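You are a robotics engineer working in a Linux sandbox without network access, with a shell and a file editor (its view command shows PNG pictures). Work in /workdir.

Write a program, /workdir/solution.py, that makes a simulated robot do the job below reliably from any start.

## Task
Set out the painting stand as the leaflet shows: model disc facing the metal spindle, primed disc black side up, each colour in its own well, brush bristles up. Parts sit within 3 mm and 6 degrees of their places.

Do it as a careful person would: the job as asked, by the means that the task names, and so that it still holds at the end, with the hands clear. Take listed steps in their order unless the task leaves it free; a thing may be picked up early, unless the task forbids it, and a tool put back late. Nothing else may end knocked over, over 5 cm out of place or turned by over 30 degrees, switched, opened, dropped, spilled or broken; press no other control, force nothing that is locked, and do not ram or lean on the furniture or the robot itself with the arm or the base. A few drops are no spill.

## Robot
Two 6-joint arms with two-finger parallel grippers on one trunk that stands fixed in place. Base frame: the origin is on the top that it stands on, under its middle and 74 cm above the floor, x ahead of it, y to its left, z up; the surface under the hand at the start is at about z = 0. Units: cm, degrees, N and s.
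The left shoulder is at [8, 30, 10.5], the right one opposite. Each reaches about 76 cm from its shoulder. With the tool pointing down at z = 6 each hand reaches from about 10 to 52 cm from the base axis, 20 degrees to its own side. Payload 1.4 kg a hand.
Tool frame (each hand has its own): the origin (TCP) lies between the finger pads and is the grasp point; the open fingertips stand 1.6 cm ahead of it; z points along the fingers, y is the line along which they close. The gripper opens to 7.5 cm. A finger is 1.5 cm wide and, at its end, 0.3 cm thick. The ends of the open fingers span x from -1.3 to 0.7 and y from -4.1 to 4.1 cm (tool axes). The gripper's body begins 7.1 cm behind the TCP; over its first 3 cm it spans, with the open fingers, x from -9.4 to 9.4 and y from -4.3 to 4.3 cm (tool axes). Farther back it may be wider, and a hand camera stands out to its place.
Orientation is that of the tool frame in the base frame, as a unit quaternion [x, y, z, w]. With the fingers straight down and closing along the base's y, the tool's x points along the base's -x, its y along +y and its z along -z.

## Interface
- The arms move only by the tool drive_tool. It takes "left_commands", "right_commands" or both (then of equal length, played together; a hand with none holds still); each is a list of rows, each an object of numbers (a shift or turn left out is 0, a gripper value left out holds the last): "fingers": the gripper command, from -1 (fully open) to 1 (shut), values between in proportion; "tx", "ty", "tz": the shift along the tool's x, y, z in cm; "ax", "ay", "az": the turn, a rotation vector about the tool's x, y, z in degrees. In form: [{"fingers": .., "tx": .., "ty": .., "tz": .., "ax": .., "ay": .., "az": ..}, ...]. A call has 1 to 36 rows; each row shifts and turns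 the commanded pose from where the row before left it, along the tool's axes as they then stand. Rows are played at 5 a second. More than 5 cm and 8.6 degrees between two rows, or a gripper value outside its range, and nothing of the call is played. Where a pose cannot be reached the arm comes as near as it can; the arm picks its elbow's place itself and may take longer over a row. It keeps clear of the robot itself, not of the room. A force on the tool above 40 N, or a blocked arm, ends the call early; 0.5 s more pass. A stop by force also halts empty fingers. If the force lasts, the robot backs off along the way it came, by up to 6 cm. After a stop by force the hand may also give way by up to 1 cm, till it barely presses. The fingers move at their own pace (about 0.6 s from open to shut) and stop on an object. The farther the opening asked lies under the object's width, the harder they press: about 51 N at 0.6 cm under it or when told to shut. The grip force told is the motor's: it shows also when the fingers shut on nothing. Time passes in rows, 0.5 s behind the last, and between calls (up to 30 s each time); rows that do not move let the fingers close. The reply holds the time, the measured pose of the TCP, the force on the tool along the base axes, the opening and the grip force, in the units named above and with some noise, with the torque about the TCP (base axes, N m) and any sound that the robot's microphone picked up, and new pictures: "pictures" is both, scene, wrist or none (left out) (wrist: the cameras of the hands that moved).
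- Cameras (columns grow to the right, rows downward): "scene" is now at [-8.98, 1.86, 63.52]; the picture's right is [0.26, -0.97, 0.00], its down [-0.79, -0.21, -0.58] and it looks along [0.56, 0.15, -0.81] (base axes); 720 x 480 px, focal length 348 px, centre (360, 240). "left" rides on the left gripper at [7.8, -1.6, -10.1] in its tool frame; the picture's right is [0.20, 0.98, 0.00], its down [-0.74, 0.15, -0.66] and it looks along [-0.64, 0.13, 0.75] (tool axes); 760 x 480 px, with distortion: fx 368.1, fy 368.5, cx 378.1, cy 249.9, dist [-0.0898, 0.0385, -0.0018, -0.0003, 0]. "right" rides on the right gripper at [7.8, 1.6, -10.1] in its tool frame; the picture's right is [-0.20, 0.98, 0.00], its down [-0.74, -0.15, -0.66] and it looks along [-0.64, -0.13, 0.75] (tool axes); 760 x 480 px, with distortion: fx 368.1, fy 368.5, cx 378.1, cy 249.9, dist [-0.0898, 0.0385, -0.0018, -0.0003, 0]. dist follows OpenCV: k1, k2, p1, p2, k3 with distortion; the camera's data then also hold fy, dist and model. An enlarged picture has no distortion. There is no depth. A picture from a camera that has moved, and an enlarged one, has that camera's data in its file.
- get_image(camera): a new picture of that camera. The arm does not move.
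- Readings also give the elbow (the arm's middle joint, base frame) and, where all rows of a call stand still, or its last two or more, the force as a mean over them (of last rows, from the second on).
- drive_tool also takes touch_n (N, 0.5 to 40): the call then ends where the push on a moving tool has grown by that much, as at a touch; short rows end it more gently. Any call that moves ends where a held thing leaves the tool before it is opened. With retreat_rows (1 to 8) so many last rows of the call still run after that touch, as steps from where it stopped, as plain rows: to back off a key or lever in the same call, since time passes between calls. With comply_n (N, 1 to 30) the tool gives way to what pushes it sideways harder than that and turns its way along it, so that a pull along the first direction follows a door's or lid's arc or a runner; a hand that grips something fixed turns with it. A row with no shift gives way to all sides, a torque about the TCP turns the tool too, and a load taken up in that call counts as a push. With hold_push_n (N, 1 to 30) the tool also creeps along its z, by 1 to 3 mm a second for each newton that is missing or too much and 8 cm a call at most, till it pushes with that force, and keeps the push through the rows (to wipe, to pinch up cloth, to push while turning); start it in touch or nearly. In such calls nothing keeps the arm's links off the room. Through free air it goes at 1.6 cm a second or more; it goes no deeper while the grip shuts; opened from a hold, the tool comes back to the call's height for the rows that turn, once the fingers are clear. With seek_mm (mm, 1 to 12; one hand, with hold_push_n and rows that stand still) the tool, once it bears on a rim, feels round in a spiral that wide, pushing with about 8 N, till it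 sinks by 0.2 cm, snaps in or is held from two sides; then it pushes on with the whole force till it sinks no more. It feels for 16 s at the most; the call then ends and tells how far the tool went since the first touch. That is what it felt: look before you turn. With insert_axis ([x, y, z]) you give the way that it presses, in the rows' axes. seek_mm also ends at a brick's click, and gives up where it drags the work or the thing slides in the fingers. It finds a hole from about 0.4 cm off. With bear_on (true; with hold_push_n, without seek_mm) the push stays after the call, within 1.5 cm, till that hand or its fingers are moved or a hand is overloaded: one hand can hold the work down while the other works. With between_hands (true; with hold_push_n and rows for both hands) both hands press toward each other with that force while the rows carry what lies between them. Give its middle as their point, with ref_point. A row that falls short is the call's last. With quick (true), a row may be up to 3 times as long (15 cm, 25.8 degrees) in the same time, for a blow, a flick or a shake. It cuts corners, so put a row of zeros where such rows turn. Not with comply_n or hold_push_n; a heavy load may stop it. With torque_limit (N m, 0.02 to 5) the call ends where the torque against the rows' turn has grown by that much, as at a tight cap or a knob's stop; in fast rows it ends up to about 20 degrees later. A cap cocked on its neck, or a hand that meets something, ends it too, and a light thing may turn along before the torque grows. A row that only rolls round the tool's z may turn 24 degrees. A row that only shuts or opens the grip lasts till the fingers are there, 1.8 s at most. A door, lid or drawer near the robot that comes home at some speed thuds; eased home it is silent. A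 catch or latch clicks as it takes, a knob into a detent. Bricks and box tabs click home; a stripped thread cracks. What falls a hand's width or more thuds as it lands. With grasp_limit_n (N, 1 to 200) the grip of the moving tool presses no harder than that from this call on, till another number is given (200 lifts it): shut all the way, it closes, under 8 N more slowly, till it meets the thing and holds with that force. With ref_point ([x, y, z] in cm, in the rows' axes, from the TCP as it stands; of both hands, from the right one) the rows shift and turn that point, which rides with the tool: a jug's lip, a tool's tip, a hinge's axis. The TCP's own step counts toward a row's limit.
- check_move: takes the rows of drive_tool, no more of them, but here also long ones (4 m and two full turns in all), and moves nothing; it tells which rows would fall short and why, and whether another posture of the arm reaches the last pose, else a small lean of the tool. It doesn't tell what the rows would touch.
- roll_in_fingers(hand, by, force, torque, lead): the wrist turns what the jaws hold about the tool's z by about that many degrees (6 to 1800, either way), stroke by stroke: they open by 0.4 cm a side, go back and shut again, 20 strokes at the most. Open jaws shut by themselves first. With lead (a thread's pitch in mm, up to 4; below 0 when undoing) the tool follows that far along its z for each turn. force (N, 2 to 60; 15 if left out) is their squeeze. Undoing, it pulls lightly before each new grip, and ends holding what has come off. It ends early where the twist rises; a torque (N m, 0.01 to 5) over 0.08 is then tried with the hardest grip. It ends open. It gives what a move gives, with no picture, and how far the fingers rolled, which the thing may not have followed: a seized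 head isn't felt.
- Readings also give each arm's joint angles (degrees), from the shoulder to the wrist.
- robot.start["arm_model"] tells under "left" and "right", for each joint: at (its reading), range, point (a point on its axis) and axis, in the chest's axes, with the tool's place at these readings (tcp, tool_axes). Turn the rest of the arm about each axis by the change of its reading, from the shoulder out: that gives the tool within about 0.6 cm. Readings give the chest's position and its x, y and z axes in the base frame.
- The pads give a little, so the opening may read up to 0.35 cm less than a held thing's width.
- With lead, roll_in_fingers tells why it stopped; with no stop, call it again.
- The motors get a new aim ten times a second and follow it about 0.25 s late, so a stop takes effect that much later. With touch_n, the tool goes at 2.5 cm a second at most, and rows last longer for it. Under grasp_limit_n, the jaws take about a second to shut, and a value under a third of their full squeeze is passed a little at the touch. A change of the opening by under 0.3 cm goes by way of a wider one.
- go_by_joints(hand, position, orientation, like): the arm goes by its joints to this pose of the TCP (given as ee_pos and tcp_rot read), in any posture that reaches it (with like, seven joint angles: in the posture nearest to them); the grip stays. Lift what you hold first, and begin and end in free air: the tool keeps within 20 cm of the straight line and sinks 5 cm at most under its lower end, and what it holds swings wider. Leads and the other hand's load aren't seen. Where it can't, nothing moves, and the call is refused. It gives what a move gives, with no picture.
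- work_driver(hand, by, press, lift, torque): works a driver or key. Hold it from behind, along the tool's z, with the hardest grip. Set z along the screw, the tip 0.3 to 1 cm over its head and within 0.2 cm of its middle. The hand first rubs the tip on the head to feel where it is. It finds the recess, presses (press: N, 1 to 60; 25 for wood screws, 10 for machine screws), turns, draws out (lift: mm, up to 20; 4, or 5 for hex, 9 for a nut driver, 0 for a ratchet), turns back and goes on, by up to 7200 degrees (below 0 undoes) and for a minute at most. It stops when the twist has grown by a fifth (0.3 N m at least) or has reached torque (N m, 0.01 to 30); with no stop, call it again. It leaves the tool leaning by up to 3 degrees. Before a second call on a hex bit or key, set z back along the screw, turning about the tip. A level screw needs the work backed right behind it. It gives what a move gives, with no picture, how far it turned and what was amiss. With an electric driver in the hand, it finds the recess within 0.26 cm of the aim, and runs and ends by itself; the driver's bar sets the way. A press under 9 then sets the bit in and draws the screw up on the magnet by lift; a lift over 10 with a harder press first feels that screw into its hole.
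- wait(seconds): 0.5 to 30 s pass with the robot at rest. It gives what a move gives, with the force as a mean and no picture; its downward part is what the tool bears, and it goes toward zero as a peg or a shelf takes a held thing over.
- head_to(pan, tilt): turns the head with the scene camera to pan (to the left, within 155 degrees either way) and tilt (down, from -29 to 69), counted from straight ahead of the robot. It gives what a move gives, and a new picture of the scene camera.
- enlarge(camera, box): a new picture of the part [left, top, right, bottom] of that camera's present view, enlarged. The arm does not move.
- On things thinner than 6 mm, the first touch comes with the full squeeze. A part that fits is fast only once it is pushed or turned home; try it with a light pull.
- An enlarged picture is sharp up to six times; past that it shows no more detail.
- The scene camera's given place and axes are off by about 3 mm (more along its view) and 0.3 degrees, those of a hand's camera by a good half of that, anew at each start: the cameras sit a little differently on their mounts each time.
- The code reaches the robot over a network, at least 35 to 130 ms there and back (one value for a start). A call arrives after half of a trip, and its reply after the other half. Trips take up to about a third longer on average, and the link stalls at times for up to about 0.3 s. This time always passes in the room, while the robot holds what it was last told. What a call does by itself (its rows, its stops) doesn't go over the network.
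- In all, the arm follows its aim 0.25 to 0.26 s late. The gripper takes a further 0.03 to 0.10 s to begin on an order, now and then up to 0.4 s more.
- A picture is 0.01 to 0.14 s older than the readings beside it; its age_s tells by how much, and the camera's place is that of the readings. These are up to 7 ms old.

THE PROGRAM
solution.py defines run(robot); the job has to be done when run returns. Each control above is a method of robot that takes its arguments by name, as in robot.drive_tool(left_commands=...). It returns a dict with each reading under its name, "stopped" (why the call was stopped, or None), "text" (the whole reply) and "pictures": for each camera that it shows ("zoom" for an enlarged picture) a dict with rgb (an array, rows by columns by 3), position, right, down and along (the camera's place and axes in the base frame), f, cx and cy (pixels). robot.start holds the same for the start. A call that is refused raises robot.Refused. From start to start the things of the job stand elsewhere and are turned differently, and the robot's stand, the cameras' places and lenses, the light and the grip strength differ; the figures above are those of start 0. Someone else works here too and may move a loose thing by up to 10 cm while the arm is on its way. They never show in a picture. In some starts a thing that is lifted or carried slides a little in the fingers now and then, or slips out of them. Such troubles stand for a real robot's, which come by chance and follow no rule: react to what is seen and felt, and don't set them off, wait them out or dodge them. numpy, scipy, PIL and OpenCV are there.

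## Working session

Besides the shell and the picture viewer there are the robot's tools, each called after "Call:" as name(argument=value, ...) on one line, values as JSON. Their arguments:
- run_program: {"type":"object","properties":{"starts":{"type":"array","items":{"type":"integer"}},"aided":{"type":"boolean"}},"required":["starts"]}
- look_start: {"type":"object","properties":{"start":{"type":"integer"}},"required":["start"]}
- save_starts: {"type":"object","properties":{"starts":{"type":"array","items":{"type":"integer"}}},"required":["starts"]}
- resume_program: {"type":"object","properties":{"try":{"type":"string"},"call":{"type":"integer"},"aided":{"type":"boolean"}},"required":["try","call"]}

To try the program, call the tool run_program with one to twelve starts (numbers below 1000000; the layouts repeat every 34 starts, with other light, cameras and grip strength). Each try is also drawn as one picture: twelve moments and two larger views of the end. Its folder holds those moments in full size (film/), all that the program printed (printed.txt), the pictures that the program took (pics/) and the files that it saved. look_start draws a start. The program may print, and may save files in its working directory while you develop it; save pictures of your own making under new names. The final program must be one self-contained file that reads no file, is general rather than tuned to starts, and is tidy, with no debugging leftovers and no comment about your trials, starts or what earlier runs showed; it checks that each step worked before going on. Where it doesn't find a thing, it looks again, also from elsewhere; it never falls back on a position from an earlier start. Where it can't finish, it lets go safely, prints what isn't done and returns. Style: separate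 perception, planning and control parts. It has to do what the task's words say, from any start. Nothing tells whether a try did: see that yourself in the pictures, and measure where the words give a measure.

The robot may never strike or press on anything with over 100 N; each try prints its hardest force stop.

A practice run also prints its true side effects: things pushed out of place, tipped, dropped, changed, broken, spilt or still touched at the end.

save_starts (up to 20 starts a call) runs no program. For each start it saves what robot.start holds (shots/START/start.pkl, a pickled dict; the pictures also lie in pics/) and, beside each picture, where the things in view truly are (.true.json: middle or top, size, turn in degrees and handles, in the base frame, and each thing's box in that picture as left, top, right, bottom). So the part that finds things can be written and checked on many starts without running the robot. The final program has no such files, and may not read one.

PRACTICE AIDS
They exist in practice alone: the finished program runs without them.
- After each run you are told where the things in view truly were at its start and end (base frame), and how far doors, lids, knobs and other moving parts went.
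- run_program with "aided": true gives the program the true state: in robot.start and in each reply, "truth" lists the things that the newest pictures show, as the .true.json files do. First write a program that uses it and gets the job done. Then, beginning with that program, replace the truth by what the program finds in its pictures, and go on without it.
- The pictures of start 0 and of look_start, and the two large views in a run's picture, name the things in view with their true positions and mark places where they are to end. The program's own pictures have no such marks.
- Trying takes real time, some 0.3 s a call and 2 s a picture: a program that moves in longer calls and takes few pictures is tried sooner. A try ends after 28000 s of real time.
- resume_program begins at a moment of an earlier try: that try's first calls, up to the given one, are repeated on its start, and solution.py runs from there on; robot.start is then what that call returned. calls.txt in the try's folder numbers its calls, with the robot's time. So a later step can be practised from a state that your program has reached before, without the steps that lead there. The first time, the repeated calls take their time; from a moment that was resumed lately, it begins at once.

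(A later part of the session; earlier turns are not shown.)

```bash
cd /workdir && cat src/a_geometry.py src/b_robot.py
```

```text
"""Sets out the painting stand as its leaflet shows.

Parts of this file: geometry, the robot's model, the things' models, perception, planning,
control and the job itself. Lengths are in cm and angles in radians. A pose is a 4 x 4 matrix,
and most functions also take stacks of them. A twist is a small shift and turn in a pose's own
axes; every covariance is that of such a twist.
"""
from collections import Counter, namedtuple
from contextlib import suppress
from copy import copy
from functools import cached_property
from itertools import permutations, product

import cv2
import numpy as np
from scipy.linalg import block_diag
from scipy.sparse.csgraph import dijkstra
from scipy.spatial.transform import Rotation

# ======================================================================================
# Geometry
# ======================================================================================

DEG = np.pi / 180
X, Y, Z = 0, 1, 2
UP = np.array([0.0, 0.0, 1.0])
SAME = np.eye(4)


def shift(x=0.0, y=0.0, z=0.0):
    offset = np.stack(np.broadcast_arrays(x, y, z), -1)
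    pose = np.tile(SAME, offset.shape[:-1] + (1, 1))
    pose[..., :3, 3] = offset
    return pose


def turn(axis, angle):
    i, j = (axis + 1) % 3, (axis + 2) % 3
    pose = np.tile(SAME, np.shape(angle) + (1, 1))
    pose[..., i, i] = pose[..., j, j] = np.cos(angle)
    pose[..., j, i] = np.sin(angle)
    pose[..., i, j] = -pose[..., j, i]
    return pose


def twist(vector):
    pose = shift(vector[..., 0], vector[..., 1], vector[..., 2])
    turns = Rotation.from_rotvec(vector[..., 3:].reshape(-1, 3)).as_matrix()
    pose[..., :3, :3] = turns.reshape(vector.shape[:-1] + (3, 3))
    return pose


def inv(pose):
    result = pose.copy()
    result[..., :3, :3] = np.swapaxes(pose[..., :3, :3], -1, -2)
    result[..., :3, 3:] = -result[..., :3, :3] @ pose[..., :3, 3:]
    return result


def between(start, end):
    """The twist that takes one pose to the other."""
    step = inv(start) @ end
    turns = Rotation.from_matrix(step[..., :3, :3].reshape(-1, 3, 3)).as_rotvec()
    return np.concatenate([step[..., :3, 3], turns.reshape(step.shape[:-2] + (3,))], -1)


def apart(start, end):
    """Distance and angle between two poses."""
    step = between(start, end)
    return norm(step[..., :3]), norm(step[..., 3:])


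def close(start, end, cm, degrees):
    distance, angle = apart(start, end)
    return (distance < cm) & (angle < degrees * DEG)


def carry(pose, points):
    return points @ np.swapaxes(pose[..., :3, :3], -1, -2) + pose[..., None, :3, 3]


def norm(vectors):
    return np.sqrt(np.einsum('...i,...i', vectors, vectors))


def unit(vectors):
    return vectors / np.maximum(norm(vectors), 1e-9)[..., None]


def along(origin, axis):
    """A pose whose z is the axis and whose y is level."""
    z = unit(np.asarray(axis, float))
    y = unit(np.cross(UP, z) + [0, 1e-7, 0])
    pose = shift(*origin)
    pose[:3, :3] = np.c_[np.cross(y, z), y, z]
    return pose


def spread(cm, degrees):
    """A covariance from standard deviations: one for all three axes, or one for each."""
    return np.diag(np.r_[np.ones(3) * cm, np.ones(3) * degrees * DEG] ** 2)


def spread_at(cov, offset):
    """The covariance of a pose that rides at an offset on a pose with the given covariance."""
    back = inv(offset)
    adjoint = block_diag(back[:3, :3], back[:3, :3])
    adjoint[:3, 3:] = np.cross(back[:3, 3], back[:3, :3].T).T
    return adjoint @ cov @ adjoint.T


class Solid:
    """A box, or a cylinder about z, given by its middle's pose and its half sizes."""

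    def __init__(self, pose, half, is_round=False):
        self.pose, self.half, self.is_round = pose, np.array(half, float), is_round

    def at(self, pose):
        return Solid(pose @ self.pose, self.half, self.is_round)

    def local(self, points):
        return (points - self.pose[:3, 3]) @ self.pose[:3, :3]

    def distance(self, points):
        p = np.abs(self.local(points))
        if self.is_round:
            gaps = [np.hypot(p[..., 0], p[..., 1]) - self.half[0], p[..., 2] - self.half[2]]
        else:
            gaps = [p[..., i] - self.half[i] for i in range(3)]
        outside = np.sqrt(sum(np.maximum(gap, 0) ** 2 for gap in gaps))
        return outside + np.minimum(np.maximum.reduce(gaps), 0)

    def hides(self, eye, points, margin):
        start, half = self.local(eye), self.half + margin
        way = self.local(points) - start + 1e-9
        middle, reach = -start / way, np.abs(half / way)
        if self.is_round:
            square = (way[:, :2] ** 2).sum(1)
            nearest = -(way[:, :2] @ start[:2]) / square
            room = nearest ** 2 - (start[:2] @ start[:2] - half[0] ** 2) / square
            middle[:, :2] = nearest[:, None]
            reach[:, :2] = np.sqrt(np.maximum(room, 0))[:, None]
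        return np.maximum((middle - reach).max(1), 0) < np.minimum((middle + reach).min(1), 1)


class Balls:
    """A body made of spheres."""

    def __init__(self, centres, radii):
        self.centres = np.asarray(centres, float)
        self.radii = np.ones(self.centres.shape[-2]) * radii

    @staticmethod
    def row(start, end, radius, count):
        return Balls(np.linspace(start, end, count), radius)

    @staticmethod
    def join(bodies):
        return Balls(np.concatenate([body.centres for body in bodies], -2),
                     np.concatenate([body.radii for body in bodies]))

    def at(self, pose):
        return Balls(carry(pose, self.centres), self.radii)

    def distance(self, points):
        squares = ((points ** 2).sum(-1)[..., None] + (self.centres ** 2).sum(-1)[..., None, :]
                   - 2 * points @ np.swapaxes(self.centres, -1, -2))
        return (np.sqrt(np.maximum(squares, 0)) - self.radii).min(-1)

    def gap(self, body):
        return (body.distance(self.centres) - self.radii).min(-1)

    def hides(self, eye, points, margin):
        centres, length = self.centres - eye, norm(points - eye)[:, None]
        ahead = unit(points - eye) @ centres.T
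        nearest = np.clip(ahead, 3.0, length)
        squares = (centres ** 2).sum(1) - 2 * nearest * ahead + nearest ** 2
        return (squares < (self.radii + margin) ** 2).any(1)


def block(x, y, bottom, top, half_x, half_y=None):
    """An upright box, or without half_y an upright cylinder."""
    half = (half_x, half_y or half_x, (top - bottom) / 2)
    return Solid(shift(x, y, (top + bottom) / 2), half, half_y is None)
# ======================================================================================
# The robot's model
# ======================================================================================

SIDES = {'left': 1, 'right': -1}
UPPER_ARM, FOREARM, FOREARM_BEND, WRIST = 26.4, 25.224, 13.76 * DEG, 7.41
SHOULDER_AHEAD = 2.0
WRIST_TO_TOOL = shift(4.4, 0, 16.62)
FULL_OPENING = 7.5
JOINT_LOW = np.array([-142, -70, 20, -85, -85, -115]) * DEG
JOINT_HIGH = np.array([142, 112, 168, 86.5, 85, 115]) * DEG
JOINT_STIFFNESS = np.array([8000, 8000, 8000, 1000, 1000, 1000])
JOINT_TRAIL = np.array([0.13, 0.26, 0.21, 0.15, 0.15, 0.13]) * DEG

# Cuts through a finger: tool z, its ends along tool x, and its thickness.
FINGER_CUTS = [(1.38, -0.6, 0.5, 0.42), (0.75, -1.2, 0.5, 0.58), (0.0, -2.0, 0.5, 0.78),
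               (-0.8, -2.8, 0.55, 1.0), (-1.7, -3.7, 0.6, 1.3), (-2.8, -4.9, 0.7, 1.8),
               (-4.2, -6.4, 0.8, 2.3), (-6.0, -9.6, 1.0, 2.8)]
HAND_BODY = Balls.join(
    [Balls.row((-8.6, y, -7.9), (0.0, y, -7.9), 1.25, 5) for y in (-3.1, 0, 3.1)]
    + [Balls.row((-4.4, 0, -10.8), (-4.4, 0, -17.2), 3.3, 4), Balls([(-8, 0, -9.8)], 2.2)])
WRIST_BODY = Balls([(0, 0, 0), (-3.5, 0, 3), (-5, 0, WRIST), (-7.6, 0, WRIST)], [4.2, 3.4, 4, 4])
FOREARM_BODY = Balls.join([Balls([(0, 0, 0)], 5.8), Balls.row((-6, -2.3, 3.5), (-6, 2.3, 3.5), 3.3, 2),
                           Balls.row((-4.5, 0, 5), (-0.8, 0, 22), 3.7, 6)])
UPPER_BODY = Balls.join([Balls.row((0, -1.3, 0), (0, 1.3, 0), 3.9, 2),
                         Balls.row((0, 0, 4.4), (0, 0, 22), [4.0, 3.4, 3.4, 3.9, 4.6], 5)])
ROBOT_FIXED = ([block(0, 0, 0, 9, 5.4), Solid(along((-8.5, 0, 35), (-0.29, 0, 1)), (3, 3, 32), True)]
               + [block(6, y, 0, 1.0, 3.6, 10.1) for y in (30, -30)]
               + [block(6, y, 0, 9, 3.7) for y in (30, -30)])


def arm_base(hand):
    return shift(6, 30 * SIDES[hand], 10.5)


def links(hand, joints):
    """Poses of the upper arm, the forearm, the wrist and the tool."""
    q = np.moveaxis(joints, -1, 0)
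    upper = arm_base(hand) @ turn(Z, q[0]) @ shift(SHOULDER_AHEAD) @ turn(Y, q[1])
    fore = upper @ shift(z=UPPER_ARM) @ turn(Y, q[2] - FOREARM_BEND)
    wrist = fore @ shift(z=FOREARM) @ turn(Y, q[3] + FOREARM_BEND)
    return upper, fore, wrist, wrist @ shift(z=WRIST) @ turn(X, q[4]) @ turn(Z, q[5]) @ WRIST_TO_TOOL


def tool_pose(hand, joints):
    return links(hand, joints)[3]


def joints_for(hand, tool):
    """Inverse kinematics. Beyond the arm's reach the elbow comes out straight, so past its limit."""
    wrist = inv(arm_base(hand)) @ tool @ inv(WRIST_TO_TOOL)
    x, y, z = np.moveaxis(wrist[..., :3, 3], -1, 0)
    swing = np.arctan2(y, x)
    axes = turn(Z, -swing) @ wrist
    pitch = np.arctan2(axes[..., 0, 2], axes[..., 2, 2]) % (2 * np.pi)
    ahead, high = np.hypot(x, y) - SHOULDER_AHEAD - WRIST * np.sin(pitch), z - WRIST * np.cos(pitch)
    cosine = (ahead ** 2 + high ** 2 - UPPER_ARM ** 2 - FOREARM ** 2) / (2 * UPPER_ARM * FOREARM)
    bend = np.arccos(np.clip(cosine, -1, 1))
    shoulder = np.arctan2(ahead, high) - np.arctan2(FOREARM * np.sin(bend), UPPER_ARM + FOREARM * np.cos(bend))
    elbow = bend + FOREARM_BEND
    return np.stack([swing, shoulder, elbow, pitch - shoulder - elbow,
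                     -np.arcsin(np.clip(axes[..., 1, 2], -1, 1)),
                     np.arctan2(axes[..., 1, 0], axes[..., 1, 1])], -1)


def sag(hand, joints, weight):
    """How far the soft joints give under a weight in the hand, for a stack of postures."""
    heights = tool_pose(hand, joints[:, None] + 1e-5 * np.eye(7)[:, 1:])[..., Z, 3]
    return weight * (heights[:, :1] - heights[:, 1:]) / 1e-5 / JOINT_STIFFNESS


def joint_room(joints):
    """How far each joint is from the nearer end of its range."""
    return np.minimum(joints - JOINT_LOW, JOINT_HIGH - joints)


def steerable(joints):
    """Whether the tool's pose fixes the posture: the wrist is well out from the first axis and not bent back."""
    shoulder, elbow, pitch = np.moveaxis(np.cumsum(joints[..., 1:4], -1), -1, 0)
    out = SHOULDER_AHEAD + UPPER_ARM * np.sin(shoulder) + FOREARM * np.sin(elbow - FOREARM_BEND) + WRIST * np.sin(pitch)
    return (out > 9) & (pitch > 20 * DEG) & (pitch < 260 * DEG)


def palm_body(hand):
    camera = (8.4, -1.7 * SIDES[hand], -11.0)
    return Balls.join([HAND_BODY, Balls([camera], 1.85), Balls.row((0, 0, -12), (6, camera[1], -11.4), 0.8, 4)])


def hand_body(hand, opening):
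    """Gripper, camera and fingers in the tool's axes."""
    bodies = [palm_body(hand)]
    for z, low, high, thick in FINGER_CUTS:
        r = thick / 2
        for y in (opening / 2 + r, -opening / 2 - r):
            bodies.append(Balls.row((low + r, y, z), (high - r, y, z), r, 3 if z > 0 else 4))
    return Balls.join(bodies)


def arm_body(frames, berth=0.0):
    body = Balls.join([body.at(frame) for body, frame in zip((UPPER_BODY, FOREARM_BODY, WRIST_BODY), frames)])
    return Balls(body.centres, body.radii + berth)


class Calibration:
    """Where an arm truly is for its readings, learnt from where its camera finds itself.

    The unknowns are the joints' offsets, their sag under the arm's weight, the pose of the
    arm's base and the seat of the camera."""

    SIZES = np.r_[np.array([1.5, 0.8, 0.8, 3, 3, 3]) * DEG, np.array([0.01, 0.4, 0.4, 0.4, 0.3, 0.1]) * DEG,
                  1.5, 1.2, 0.7, np.array([0.5, 1, 0.5]) * DEG, np.full(3, 0.15), np.full(3, 0.2 * DEG)]
    PLAY = spread(0.07, 0.13)

    def __init__(self, hand, mount):
        self.hand, self.given_mount = hand, mount
        self.values, self.sightings = np.zeros(len(self.SIZES)), []
        # However large the single errors are, with the hand over the table they nearly cancel at the fingertips.
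        tips = self.links(np.array([[0, 15, 90, 70, 0, 0]]) * DEG, self.nudged())[3][:, :3, 3]
        slopes = (tips[1:] - tips[0]) / 1e-5
        self.prior_weight = np.diag(self.SIZES ** -2) + slopes @ slopes.T / 0.8 ** 2
        self.cov = np.linalg.inv(self.prior_weight)

    def nudged(self):
        return self.values + 1e-5 * np.eye(len(self.values) + 1)[:, 1:]

    def bend(self, joints, values):
        upper, fore, wrist, tool = links(self.hand, joints)
        fall = np.cross(tool[..., :3, 2], -UP)
        loads = [np.zeros(joints.shape[:-1]), -(upper[..., 2, 0] + fore[..., 2, 0]) / 2, -fore[..., 2, 0],
                 (fall * wrist[..., :3, 1]).sum(-1), (fall * wrist[..., :3, 0]).sum(-1), -tool[..., 2, 1]]
        return values[..., :6] + values[..., 6:12] * np.stack(loads, -1)

    def base_error(self, values):
        return arm_base(self.hand) @ twist(values[..., 12:18]) @ inv(arm_base(self.hand))

    def links(self, joints, values=None):
        values = self.values if values is None else values
        base = self.base_error(values)
        return [base @ frame for frame in links(self.hand, joints + self.bend(joints, values))]

    def joints_for(self, tool):
        joints = joints_for(self.hand, inv(self.base_error(self.values)) @ tool)
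        return joints - self.bend(joints, self.values)

    @property
    def mount(self):
        return self.given_mount @ twist(self.values[18:])

    def camera_slopes(self, joints):
        """The camera's poses for a stack of postures, and their slopes along the unknowns."""
        trials = self.nudged()
        poses = self.links(joints[:, None], trials)[3] @ self.given_mount @ twist(trials[:, 18:])
        return poses[:, 0], np.swapaxes(between(poses[:, :1], poses[:, 1:]), 1, 2) / 1e-5

    def camera(self, joints):
        """The camera's pose and its covariance."""
        (pose,), (slopes,) = self.camera_slopes(joints[None])
        return pose, slopes @ self.cov @ slopes.T + spread_at(self.PLAY, self.given_mount)

    def learn(self, joints, camera, cov):
        self.sightings.append((joints, camera, np.linalg.inv(cov + spread_at(self.PLAY, self.given_mount))))
        joints, cameras, weights = (np.array(column) for column in zip(*self.sightings))
        for step in range(4):
            poses, slopes = self.camera_slopes(joints)
            errors = between(poses, cameras)
            misfit = np.einsum('ni,nij,nj->n', errors, weights, errors) * (step > 0)
            pull = np.swapaxes(slopes, 1, 2) @ weights / (1 + misfit / 20)[:, None, None]
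            self.cov = np.linalg.inv((pull @ slopes).sum(0) + self.prior_weight)
            self.values = self.values + self.cov @ (np.einsum('nij,nj->i', pull, errors) - self.prior_weight @ self.values)
```

```bash
cd /workdir && cat src/c_things.py src/d_fitting.py
```

```text
# ======================================================================================
# The things' models
# ======================================================================================
# An edge source is a function of the eye's place that gives points on visible edges, and the
# edges' directions there.


def lathe(profile, step, centre=(0, 0), creases=(), bare=()):
    """Outline of a body of revolution. The profile lists (radius, z) with the body on its left;
    rings named in creases show wherever they face the eye, and those in bare never do."""
    profile, centre = np.array(profile, float), np.r_[centre, 0]
    slopes = unit(np.diff(profile, axis=0))
    normals = np.c_[slopes[:, 1], -slopes[:, 0]]

    def edges(eye):
        eye = eye - centre
        far, bearing = max(np.hypot(eye[0], eye[1]), 1e-6), np.arctan2(eye[1], eye[0])
        found = [np.zeros((0, 6))]
        for i, (radius, z) in enumerate(profile[:-1]):
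            if i > 0 and i not in bare:
                points, ways = ring(radius, z, step)
                sight = np.c_[points[:, :2] @ eye[:2] / radius - radius, eye[2] - points[:, 2]]
                before, after = sight @ normals[i - 1] > 0, sight @ normals[i] > 0
                found.append(np.c_[points, ways][before | after if i in creases else before != after])
            count = int(norm(profile[i + 1] - profile[i]) / step)
            cosine = (radius - normals[i, 1] * (eye[2] - z) / (normals[i, 0] + 1e-9)) / far
            if count and normals[i, 0] > 0 and abs(cosine) < 1:
                line = np.linspace(profile[i], profile[i + 1], 2 * count + 1)[1::2]
                for angle in (bearing - np.arccos(cosine), bearing + np.arccos(cosine)):
                    plane = np.array([[np.cos(angle), np.sin(angle), 0], UP])
                    found.append(np.c_[line @ plane, np.tile(slopes[i] @ plane, (count, 1))])
        found = np.concatenate(found)
        return found[:, :3] + centre, found[:, 3:]
    return edges


def ring(radius, z, step):
    angles = np.linspace(0, 2 * np.pi, max(12, int(2 * np.pi * radius / step)), endpoint=False)
    c, s = np.cos(angles), np.sin(angles)
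    return np.c_[radius * c, radius * s, np.full(len(c), z)], np.c_[-s, c, 0 * c]


def line(start, end, step, facing=None):
    start, end = np.array(start, float), np.array(end, float)
    points = np.linspace(start, end, 2 * max(2, int(norm(end - start) / step)) + 1)[1::2]
    ways = np.tile(unit(end - start), (len(points), 1))

    def edges(eye):
        count = len(points) if facing is None or unit(eye - start) @ facing > 0.1 else 0
        return points[:count], ways[:count]
    return edges


def slab(x, y, bottom, top, half_x, half_y, corner, step):
    """The straight edges of a block with rounded corners."""
    sources = []
    for out, half_out, half_on in (((1, 0, 0), half_x, half_y), ((0, 1, 0), half_y, half_x)):
        for out in (np.array(out), -np.array(out)):
            on = np.cross(UP, out) * (half_on - corner)
            for z, facing in ((top, None), (bottom, out)):
                middle = np.array([x, y, z]) + out * half_out
                sources.append(line(middle - on, middle + on, step, facing))
    return sources


def well(x, y, radius, rim, floor):
    """A round pit: its rim and what shows of its floor's edge."""
    points, ways = ring(radius, 0, 0.42)

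    def edges(eye):
        sight = eye - (points + (x, y, floor))
        shows = norm((points + sight * (rim - floor) / sight[:, 2:])[:, :2]) < radius - 0.3
        return (np.vstack([points + (x, y, rim), points[shows] + (x, y, floor)]), np.vstack([ways, ways[shows]]))
    return edges


class Shape:
    """A kind of thing: its edges, the solids that fill it, and spheres for when it is carried."""

    def __init__(self, sources, solids, balls=None, own_cover=()):
        self.sources, self.solids, self.balls, self.own_cover = sources, solids, balls, own_cover

    def edges(self, eye):
        points, ways = (np.concatenate(column) for column in zip(*(source(eye) for source in self.sources)))
        shows = np.ones(len(points), bool)
        for solid in self.own_cover:
            shows &= ~solid.hides(eye, points, 0.15) | (solid.distance(points) < 0.2)
        return points[shows], ways[shows]


# The stand: origin under its middle, x toward the wells, y toward the slot.
STAND_TOP, WELL_FLOOR, PLATE_TOP, PIN_TOP = 2.77, 1.37, 8.49, 9.85
SPINDLE, SLOT, BRUSH_HOLE = (-7.8, -2.8), (-8.4, 7.4), (0.4, 4.5)
WELLS = {'white': (5.8, 6.4), 'blue': (12.4, 6.4), 'green': (5.8, 0.0), 'violet': (12.4, 0.0),
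         'red': (5.8, -6.4), 'yellow': (12.4, -6.4)}
SPINDLE_SOLIDS = [block(*SPINDLE, STAND_TOP, 4.2, 2.25), block(*SPINDLE, 4.2, 7.8, 1.1),
                  block(*SPINDLE, 7.8, PLATE_TOP, 2.7), block(*SPINDLE, PLATE_TOP, PIN_TOP, 0.7)]
STAND = Shape(
    slab(0, 0, 0.17, STAND_TOP, 16, 9.8, 1.5, 0.6)
    + [well(x, y, 2.09, 2.66, WELL_FLOOR) for x, y in WELLS.values()] + [well(*BRUSH_HOLE, 0.48, 2.68, 0)]
    + [line((SLOT[X] - 4.2, y, 2.72), (SLOT[X] + 4.2, y, 2.72), 0.5) for y in (SLOT[Y] - 0.16, SLOT[Y] + 0.16)]
    + [line((x, SLOT[Y] - 0.08, 2.72), (x, SLOT[Y] + 0.08, 2.72), 1) for x in (SLOT[X] - 4.48, SLOT[X] + 4.48)]
    + [lathe([(0, 7.79), (2.7, 7.79), (2.7, PLATE_TOP), (0, PLATE_TOP)], 0.4, SPINDLE, creases=[2], bare=[1])],
    [block(0, 0, 0, STAND_TOP, 16, 9.8)] + SPINDLE_SOLIDS, own_cover=SPINDLE_SOLIDS)

# The board with the brush's block, the discs' holder, and the leaflet (origin at its lower edge).
BOARD_TOP, BLOCK = 0.9, (-3.6, 7.8)
BLOCK_SOLID = block(*BLOCK, BOARD_TOP, 3.5, 2, 2)
BOARD = Shape(slab(0, 0, 0, BOARD_TOP, 10.5, 10.5, 1, 0.8) + slab(*BLOCK, BOARD_TOP, 3.5, 2, 2, 0.6, 0.4),
              [block(0, 0, 0, BOARD_TOP, 10.5, 10.5), BLOCK_SOLID], own_cover=[BLOCK_SOLID])
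HOLDER_SLOTS = (-3.5, 3.5)
HOLDER = Shape(slab(0, 0, 0, 3.2, 6.5, 7, 0.8, 0.5), [block(0, 0, 0, 3.2, 6.5, 7)],
               own_cover=[Solid(shift(0, y, 7) @ turn(X, 90 * DEG), (6, 6, 0.4), True) for y in HOLDER_SLOTS])
SHEET = turn(X, 62 * DEG)
LEAFLET = Shape(
    [line(*carry(SHEET, np.array([(*a, 0), (*b, 0)])), 1.2)
     for x0, y0, x1, y1 in ((-21, 0.1, 21, 30.3), (4.5, 1.3, 15.7, 8.2), (-20.1, 9.7, 20.1, 18.5))
     for a, b in (((x0, y0), (x1, y0)), ((x0, y1), (x1, y1)), ((x0, y0), (x0, y1)), ((x1, y0), (x1, y1)))],
    [Solid(SHEET @ shift(0, 15, -0.3), (21, 15, 0.4)), block(0, 13, 0, 12, 19, 6.5), block(0, 9.6, 0, 1, 21, 9.6)])
TOP_VIEW_PANEL = SHEET @ shift(10.1, 4.75)

# The parts: origin in the middle, z toward a jar's lid, a disc's painted face or the bristles.
JAR_RADIUS, JAR_HALF = 2.0, 2.3
JAR = Shape(
    [lathe([(0, -2.3), (1.78, -2.3), (1.975, -1.93), (1.975, 1.1), (1.99, 2.05), (1.925, 2.31), (0, 2.31)],
           0.22, creases=[1, 3, 5], bare=[4])],
    [block(0, 0, -JAR_HALF, JAR_HALF, JAR_RADIUS)],
    Balls(np.vstack([ring(1.3, z, 1)[0][::2] for z in (-1.6, 0, 1.6)]), 0.8))
LABELLED_JAR = Shape(
    JAR.sources + [lathe([(1.975, z - 0.01), (1.975, z), (1.975, z + 0.01)], 0.33, creases=[1]) for z in (-1.31, 0.53)],
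    JAR.solids, JAR.balls)
DISC_RADIUS = 6.0
DISC = Shape([lathe([(0, -0.03), (5.975, -0.03), (5.975, 0.03), (0, 0.03)], 0.25)],
             [block(0, 0, -0.07, 0.07, DISC_RADIUS)],
             Balls(np.vstack([ring(5.7, 0, 1.3)[0], ring(3, 0, 2)[0]]), 0.3))
BRUSH_HALF = 8.75
BRUSH = Shape(
    [lathe([(0, -8.75), (0.3, -8.75), (0.42, -8.45), (0.425, 2.3), (0.37, 3.85), (0.38, 5.2)], 0.2, creases=[4])]
    + [line((x, 0, 6.3), (x, 0, 8.7), 0.3) for x in (-0.54, 0.54)] + [line((-0.4, 0, 8.75), (0.4, 0, 8.75), 0.2)],
    [block(0, 0, -BRUSH_HALF, BRUSH_HALF, 0.45)], Balls.row((0, 0, -8.3), (0, 0, 8.3), 0.5, 18))

# The parts in the leaflet's order, each with its shape and its place on the stand.
MODEL_DISC, PRIMED_DISC = 'model disc', 'primed disc'
PARTS = {MODEL_DISC: (DISC, shift(*SLOT, 6.9) @ turn(X, 90 * DEG)),
         PRIMED_DISC: (DISC, shift(*SPINDLE, PLATE_TOP + 0.06)),
         **{colour: (JAR if colour == 'white' else LABELLED_JAR, shift(x, y, WELL_FLOOR + JAR_HALF))
            for colour, (x, y) in WELLS.items()},
         'brush': (BRUSH, shift(*BRUSH_HOLE, 0.6 + BRUSH_HALF))}
FLOORS = ('stand', 'board', 'holder')
SHAPES = {'stand': STAND, 'board': BOARD, 'leaflet': LEAFLET, 'holder': HOLDER,
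          **{name: shape for name, (shape, _) in PARTS.items()}}


class World:
    """The poses of the things that have been found and are not in a hand."""

    def __init__(self):
        self.poses, self.room = {}, None

    def fence_in(self):
        """Walls may stand anywhere beyond the things of the job, so the arms keep to a box round those."""
        places = np.array([pose[:3, 3] for pose in self.poses.values()])
        behind_leaflet = carry(self.poses['leaflet'], np.array([(-21, 19.3, 0), (21, 19.3, 0)]))
        low = np.array([-35, min(-42, places[:, Y].min() - 26), 0])
        high = np.array([max(*behind_leaflet[:, X], *places[:, X] + 7), max(42, places[:, Y].max() + 26), 75])
        self.room = Solid(shift(*(low + high) / 2), (high - low) / 2)

    def solids(self, without=()):
        return ROBOT_FIXED + [solid.at(pose) for name, pose in self.poses.items() if name not in without
                              for solid in SHAPES[name].solids]

    def goal(self, name):
        return self.poses['stand'] @ PARTS[name][1]

    def floor_at(self, point):
        """The height of what a part would rest on there."""
        slabs = [SHAPES[name].solids[0].at(self.poses[name]) for name in FLOORS if name in self.poses]
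        return max([2 * one.half[Z] for one in slabs if one.distance(np.r_[point[:2], 0.5]) < 0], default=0.0)
# ======================================================================================
# Perception: fitting a shape to a picture
# ======================================================================================

# Quality is the share of the visible edges that the picture bears out; shown is the visible share.
Sighting = namedtuple('Sighting', 'pose cov camera camera_cov quality shown')
EDGE_DIRECTIONS = 8


def camera_pose(picture):
    left, _, right = np.linalg.svd(np.c_[picture['right'], picture['down'], picture['along']])
    pose = shift(*picture['position'])
    pose[:3, :3] = left @ right
    return pose


def sample(image, pixels):
    grid = np.atleast_2d(pixels[..., 0]).astype(np.float32), np.atleast_2d(pixels[..., 1]).astype(np.float32)
    values = cv2.remap(image, *grid, cv2.INTER_LINEAR, borderMode=cv2.BORDER_REPLICATE)
    return values.reshape(pixels.shape[:-1] + image.shape[2:])


class View:
    """A picture, the pose of its camera with that pose's covariance, and the arms in its way."""

    def __init__(self, picture, pose, cov, cover):
        self.rgb, self.pose, self.cov, self.cover = picture['rgb'], pose, cov, list(cover)
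        self.size = np.array(self.rgb.shape[1::-1])
        self.focal = np.array([picture['f'], picture.get('fy', picture['f'])])
        self.centre = np.array([picture['cx'], picture['cy']]) - 0.5
        self.distortion = picture.get('dist')
        self.edge_levels, self.colours, self.hsv = {}, None, None

    def from_pose(self, pose, cov):
        """The same picture with another estimate of its camera."""
        view = copy(self)
        view.pose, view.cov, view.cover = pose, cov, [body.at(pose @ inv(self.pose)) for body in self.cover]
        return view

    def pixels(self, points):
        """Pixels of points that are given in the camera's axes."""
        flat = points[..., :2] / np.maximum(points[..., 2:], 0.5)
        if self.distortion is not None:
            k1, k2, p1, p2 = self.distortion[:4]
            square = (flat ** 2).sum(-1, keepdims=True)
            flat = flat * (1 + square * (k1 + square * k2) + 2 * flat @ [[p2], [p1]]) + square * [p2, p1]
        return flat * self.focal + self.centre

    def project(self, points):
        return self.pixels(carry(inv(self.pose), points))

    def on_level(self, pixels, z):
        """Where the sight lines through pixels of an undistorted picture reach a height."""
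        flat = (pixels - self.centre) / self.focal
        rays = flat @ self.pose[:3, :2].T + self.pose[:3, 2]
        return self.pose[:3, 3] + rays * (z - self.pose[2, 3]) / np.minimum(rays[..., 2:], -0.01)

    def sees(self, points, solids=()):
        local = carry(inv(self.pose), points)
        pixels = self.pixels(local)
        shows = (local[:, 2] > 2) & (pixels > 3).all(1) & (pixels < self.size - 4).all(1)
        for bodies, margin in ((self.cover, 0.15), (solids, -0.06)):
            for body in bodies:
                shows[shows] = ~body.hides(self.pose[:3, 3], points[shows], margin)
        return shows

    def visible_edges(self, shape, relative, solids):
        """The edges that show of a shape with this pose in the camera's axes, and their share."""
        points, ways = shape.edges(inv(relative)[:3, 3])
        shows = self.sees(carry(self.pose @ relative, points), solids)
        return points[shows], ways[shows], shows.mean()

    def outline(self, relative, points, ways):
        """Pixels of edge points, and the edges' directions in the picture."""
        pixels = self.pixels(carry(relative, points))
        return pixels, unit(self.pixels(carry(relative, points + 0.01 * ways)) - pixels)

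    def balance_on(self, points):
        """Takes the colour that shows at these points of the table as a light grey."""
        grey = np.median(sample(self.rgb, self.project(points)) if len(points) else self.rgb.reshape(-1, 3), 0)
        self.colours = cv2.GaussianBlur((self.rgb * 0.7 / grey).astype(np.float32), (0, 0), 0.8)
        self.hsv = cv2.cvtColor(self.colours, cv2.COLOR_RGB2HSV)

    @cached_property
    def lab(self):
        lab = cv2.cvtColor(self.rgb.astype(np.float32) / 255, cv2.COLOR_RGB2Lab)
        return cv2.GaussianBlur(lab, (0, 0), 0.8) * np.float32([1, 1.3, 1.3])

    @cached_property
    def faintest_edge(self):
        return max(0.7, 1.6 * np.median(norm(self.lab[::4, 1::4] - self.lab[::4, ::4])))

    @cached_property
    def edge_maps(self):
        """For each direction, how surely an edge runs that way through each pixel."""
        dx, dy = (cv2.Sobel(self.lab, -1, *order, scale=1 / 8) for order in ((1, 0), (0, 1)))
        xx, xy, yy = (np.einsum('ijk,ijk->ij', a, b) for a, b in ((dx, dx), (dx, dy), (dy, dy)))
        angles = np.arange(EDGE_DIRECTIONS, dtype=np.float32)[:, None, None] * np.pi / EDGE_DIRECTIONS
        c, s = np.cos(angles), np.sin(angles)
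        across = np.sqrt(np.abs(xx * s * s - 2 * c * s * xy + yy * c * c))
        strength = across - 1.5 * np.roll(across, EDGE_DIRECTIONS // 2, 0)
        return np.clip(strength / self.faintest_edge / 2 - 0.4, 0, 1)

    def edge_score(self, pixels, ways, level):
        """How well outlines agree with the picture's edges, within about 2 ** level pixels."""
        cell = 2 ** level
        if level not in self.edge_levels:
            maps = np.dstack([cv2.resize(one, tuple(self.size // cell), interpolation=cv2.INTER_AREA)
                              for one in self.edge_maps])
            maps = np.minimum(cv2.GaussianBlur(maps, (0, 0), 1.0) * cell * 1.3, 1)
            self.edge_levels[level] = np.pad(maps - 0.6 * maps.mean(2, keepdims=True), ((1, 1), (1, 1), (0, 0)))
        maps = self.edge_levels[level]
        cells = np.clip((pixels + 0.5) * (self.size // cell) / self.size + 1, 0, self.size // cell + 1).astype(int)
        turns = np.rint(np.arctan2(ways[..., 1], ways[..., 0]) / np.pi * EDGE_DIRECTIONS).astype(int)
        return maps[cells[..., 1], cells[..., 0], turns % EDGE_DIRECTIONS].mean(-1)

    def nearest_edges(self, pixels, ways, reach):
        """How far across each outline point the picture has an edge, and whether it has one."""
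        steps = np.arange(-reach - 1, reach + 1.01, 0.5)
        across = pixels[:, None] + steps[:, None] * (ways[:, None, ::-1] * [1, -1])
        profiles = np.mean([sample(self.lab, across + k * ways[:, None]) for k in (-2, -1, 0, 1, 2)], 0)
        slopes = norm(profiles[:, 2:] - profiles[:, :-2]) / self.faintest_edge
        before, here, after = slopes[:, :-2], slopes[:, 1:-1], slopes[:, 2:]
        peaks = (here > before) & (here >= after) & (here > 1)
        best = np.arange(len(pixels)), (peaks * np.minimum(here, 5) * np.exp(-(steps[2:-2] / reach) ** 2)).argmax(1)
        bend = np.minimum(before[best] - 2 * here[best] + after[best], -1e-6)
        return steps[2:-2][best[1]] + np.clip((before[best] - after[best]) / bend, -1, 1) / 4, peaks[best]


def search(view, shape, seeds, cov, solids):
    """Samples ever closer round the seeds. Gives the best few, each with its pose in the camera's axes."""
    rng = np.random.default_rng(0)
    trials = [(0.0, seed, inv(view.pose) @ seed) for seed in seeds] * int(np.ceil(3 / len(seeds)))
    for scale in 0.55 ** np.arange(8):
        results, scatter = [], 0
        for _, seed, relative in trials:
            points, ways, shown = view.visible_edges(shape, relative, solids)
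            if len(points) < 12:
                continue
            thinned = slice(None, None, len(points) // 120 + 1)
            steps = scale * rng.multivariate_normal(np.zeros(6), cov + spread_at(view.cov, relative), 300)
            steps[0] = 0
            steps[:, 5] *= shape.balls is None
            poses = relative @ twist(steps)
            pixels, ways = view.outline(poses, points[thinned], ways[thinned])
            scatter = scatter or np.median(norm(pixels - pixels[0]))
            scores = view.edge_score(pixels, ways, int(np.clip(np.log2(scatter / 2.5), 0, 4)))
            results.append((scores.max() * min(1, 2 * shown), seed, poses[scores.argmax()]))
        trials = sorted(results, key=lambda result: -result[0])[:max(3, len(results) * 6 // 10)]
        if scatter < 3:
            break
    return [trial[1:] for trial in trials[:4]]


def refine(view, shape, seed, cov, relative, solids):
    """Draws the outline onto the picture's edges by moving both the thing and the camera."""
    prior = block_diag(cov, view.cov) + 1e-10 * np.eye(12)
    state, nudges = np.zeros(12), np.vstack([np.zeros(12), 1e-5 * np.eye(12)])
    for reach in (6, 4, 3, 3):
        points, ways, shown = view.visible_edges(shape, relative, solids)
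        if len(points) < 12:
            return Sighting(seed, cov, view.pose, view.cov, 0.0, shown)
        pixels, ways = view.outline(relative, points, ways)
        offsets, found = view.nearest_edges(pixels, ways, reach)
        error = np.hypot(0.35, 0.02 * view.focal[0] / carry(relative, points)[:, 2])
        misses = offsets
        for _ in range(4):
            states = state + nudges
            poses = inv(view.pose @ twist(states[:, 6:])) @ seed @ twist(states[:, :6])
            moved = ((view.pixels(carry(poses, points)) - pixels) * ways[:, ::-1] * [1, -1]).sum(-1)
            slopes = (moved[1:] - moved[0]) / 1e-5
            weights = found / (error ** 2 + (misses * 2 / reach) ** 2) * min(1, 25 / len(points))
            posterior = np.linalg.inv((slopes * weights) @ slopes.T + np.linalg.inv(prior))
            step = posterior @ (slopes @ (weights * (offsets - moved[0])) - np.linalg.solve(prior, state))
            state, misses = state + step, offsets - moved[0] - step @ slopes
        pose, camera = seed @ twist(state[:6]), view.pose @ twist(state[6:])
        relative = inv(camera) @ pose
    strain = max(0.0, state @ np.linalg.solve(prior, state) - 12) / 100
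    quality = np.mean(found / (1 + (misses / error / 2) ** 4)) - strain
    return Sighting(pose, posterior[:6, :6], camera, posterior[6:, 6:], quality, shown)


def locate(view, shape, seeds, cov, solids=()):
    """The best fit of a shape that lies near one of the seed poses."""
    sightings = [refine(view, shape, seed, cov, relative, solids)
                 for seed, relative in search(view, shape, seeds, cov, solids)]
    return max(sightings, key=lambda sighting: sighting.quality * min(1, 2 * sighting.shown),
               default=Sighting(seeds[0], cov, view.pose, view.cov, 0.0, 0.0))
```

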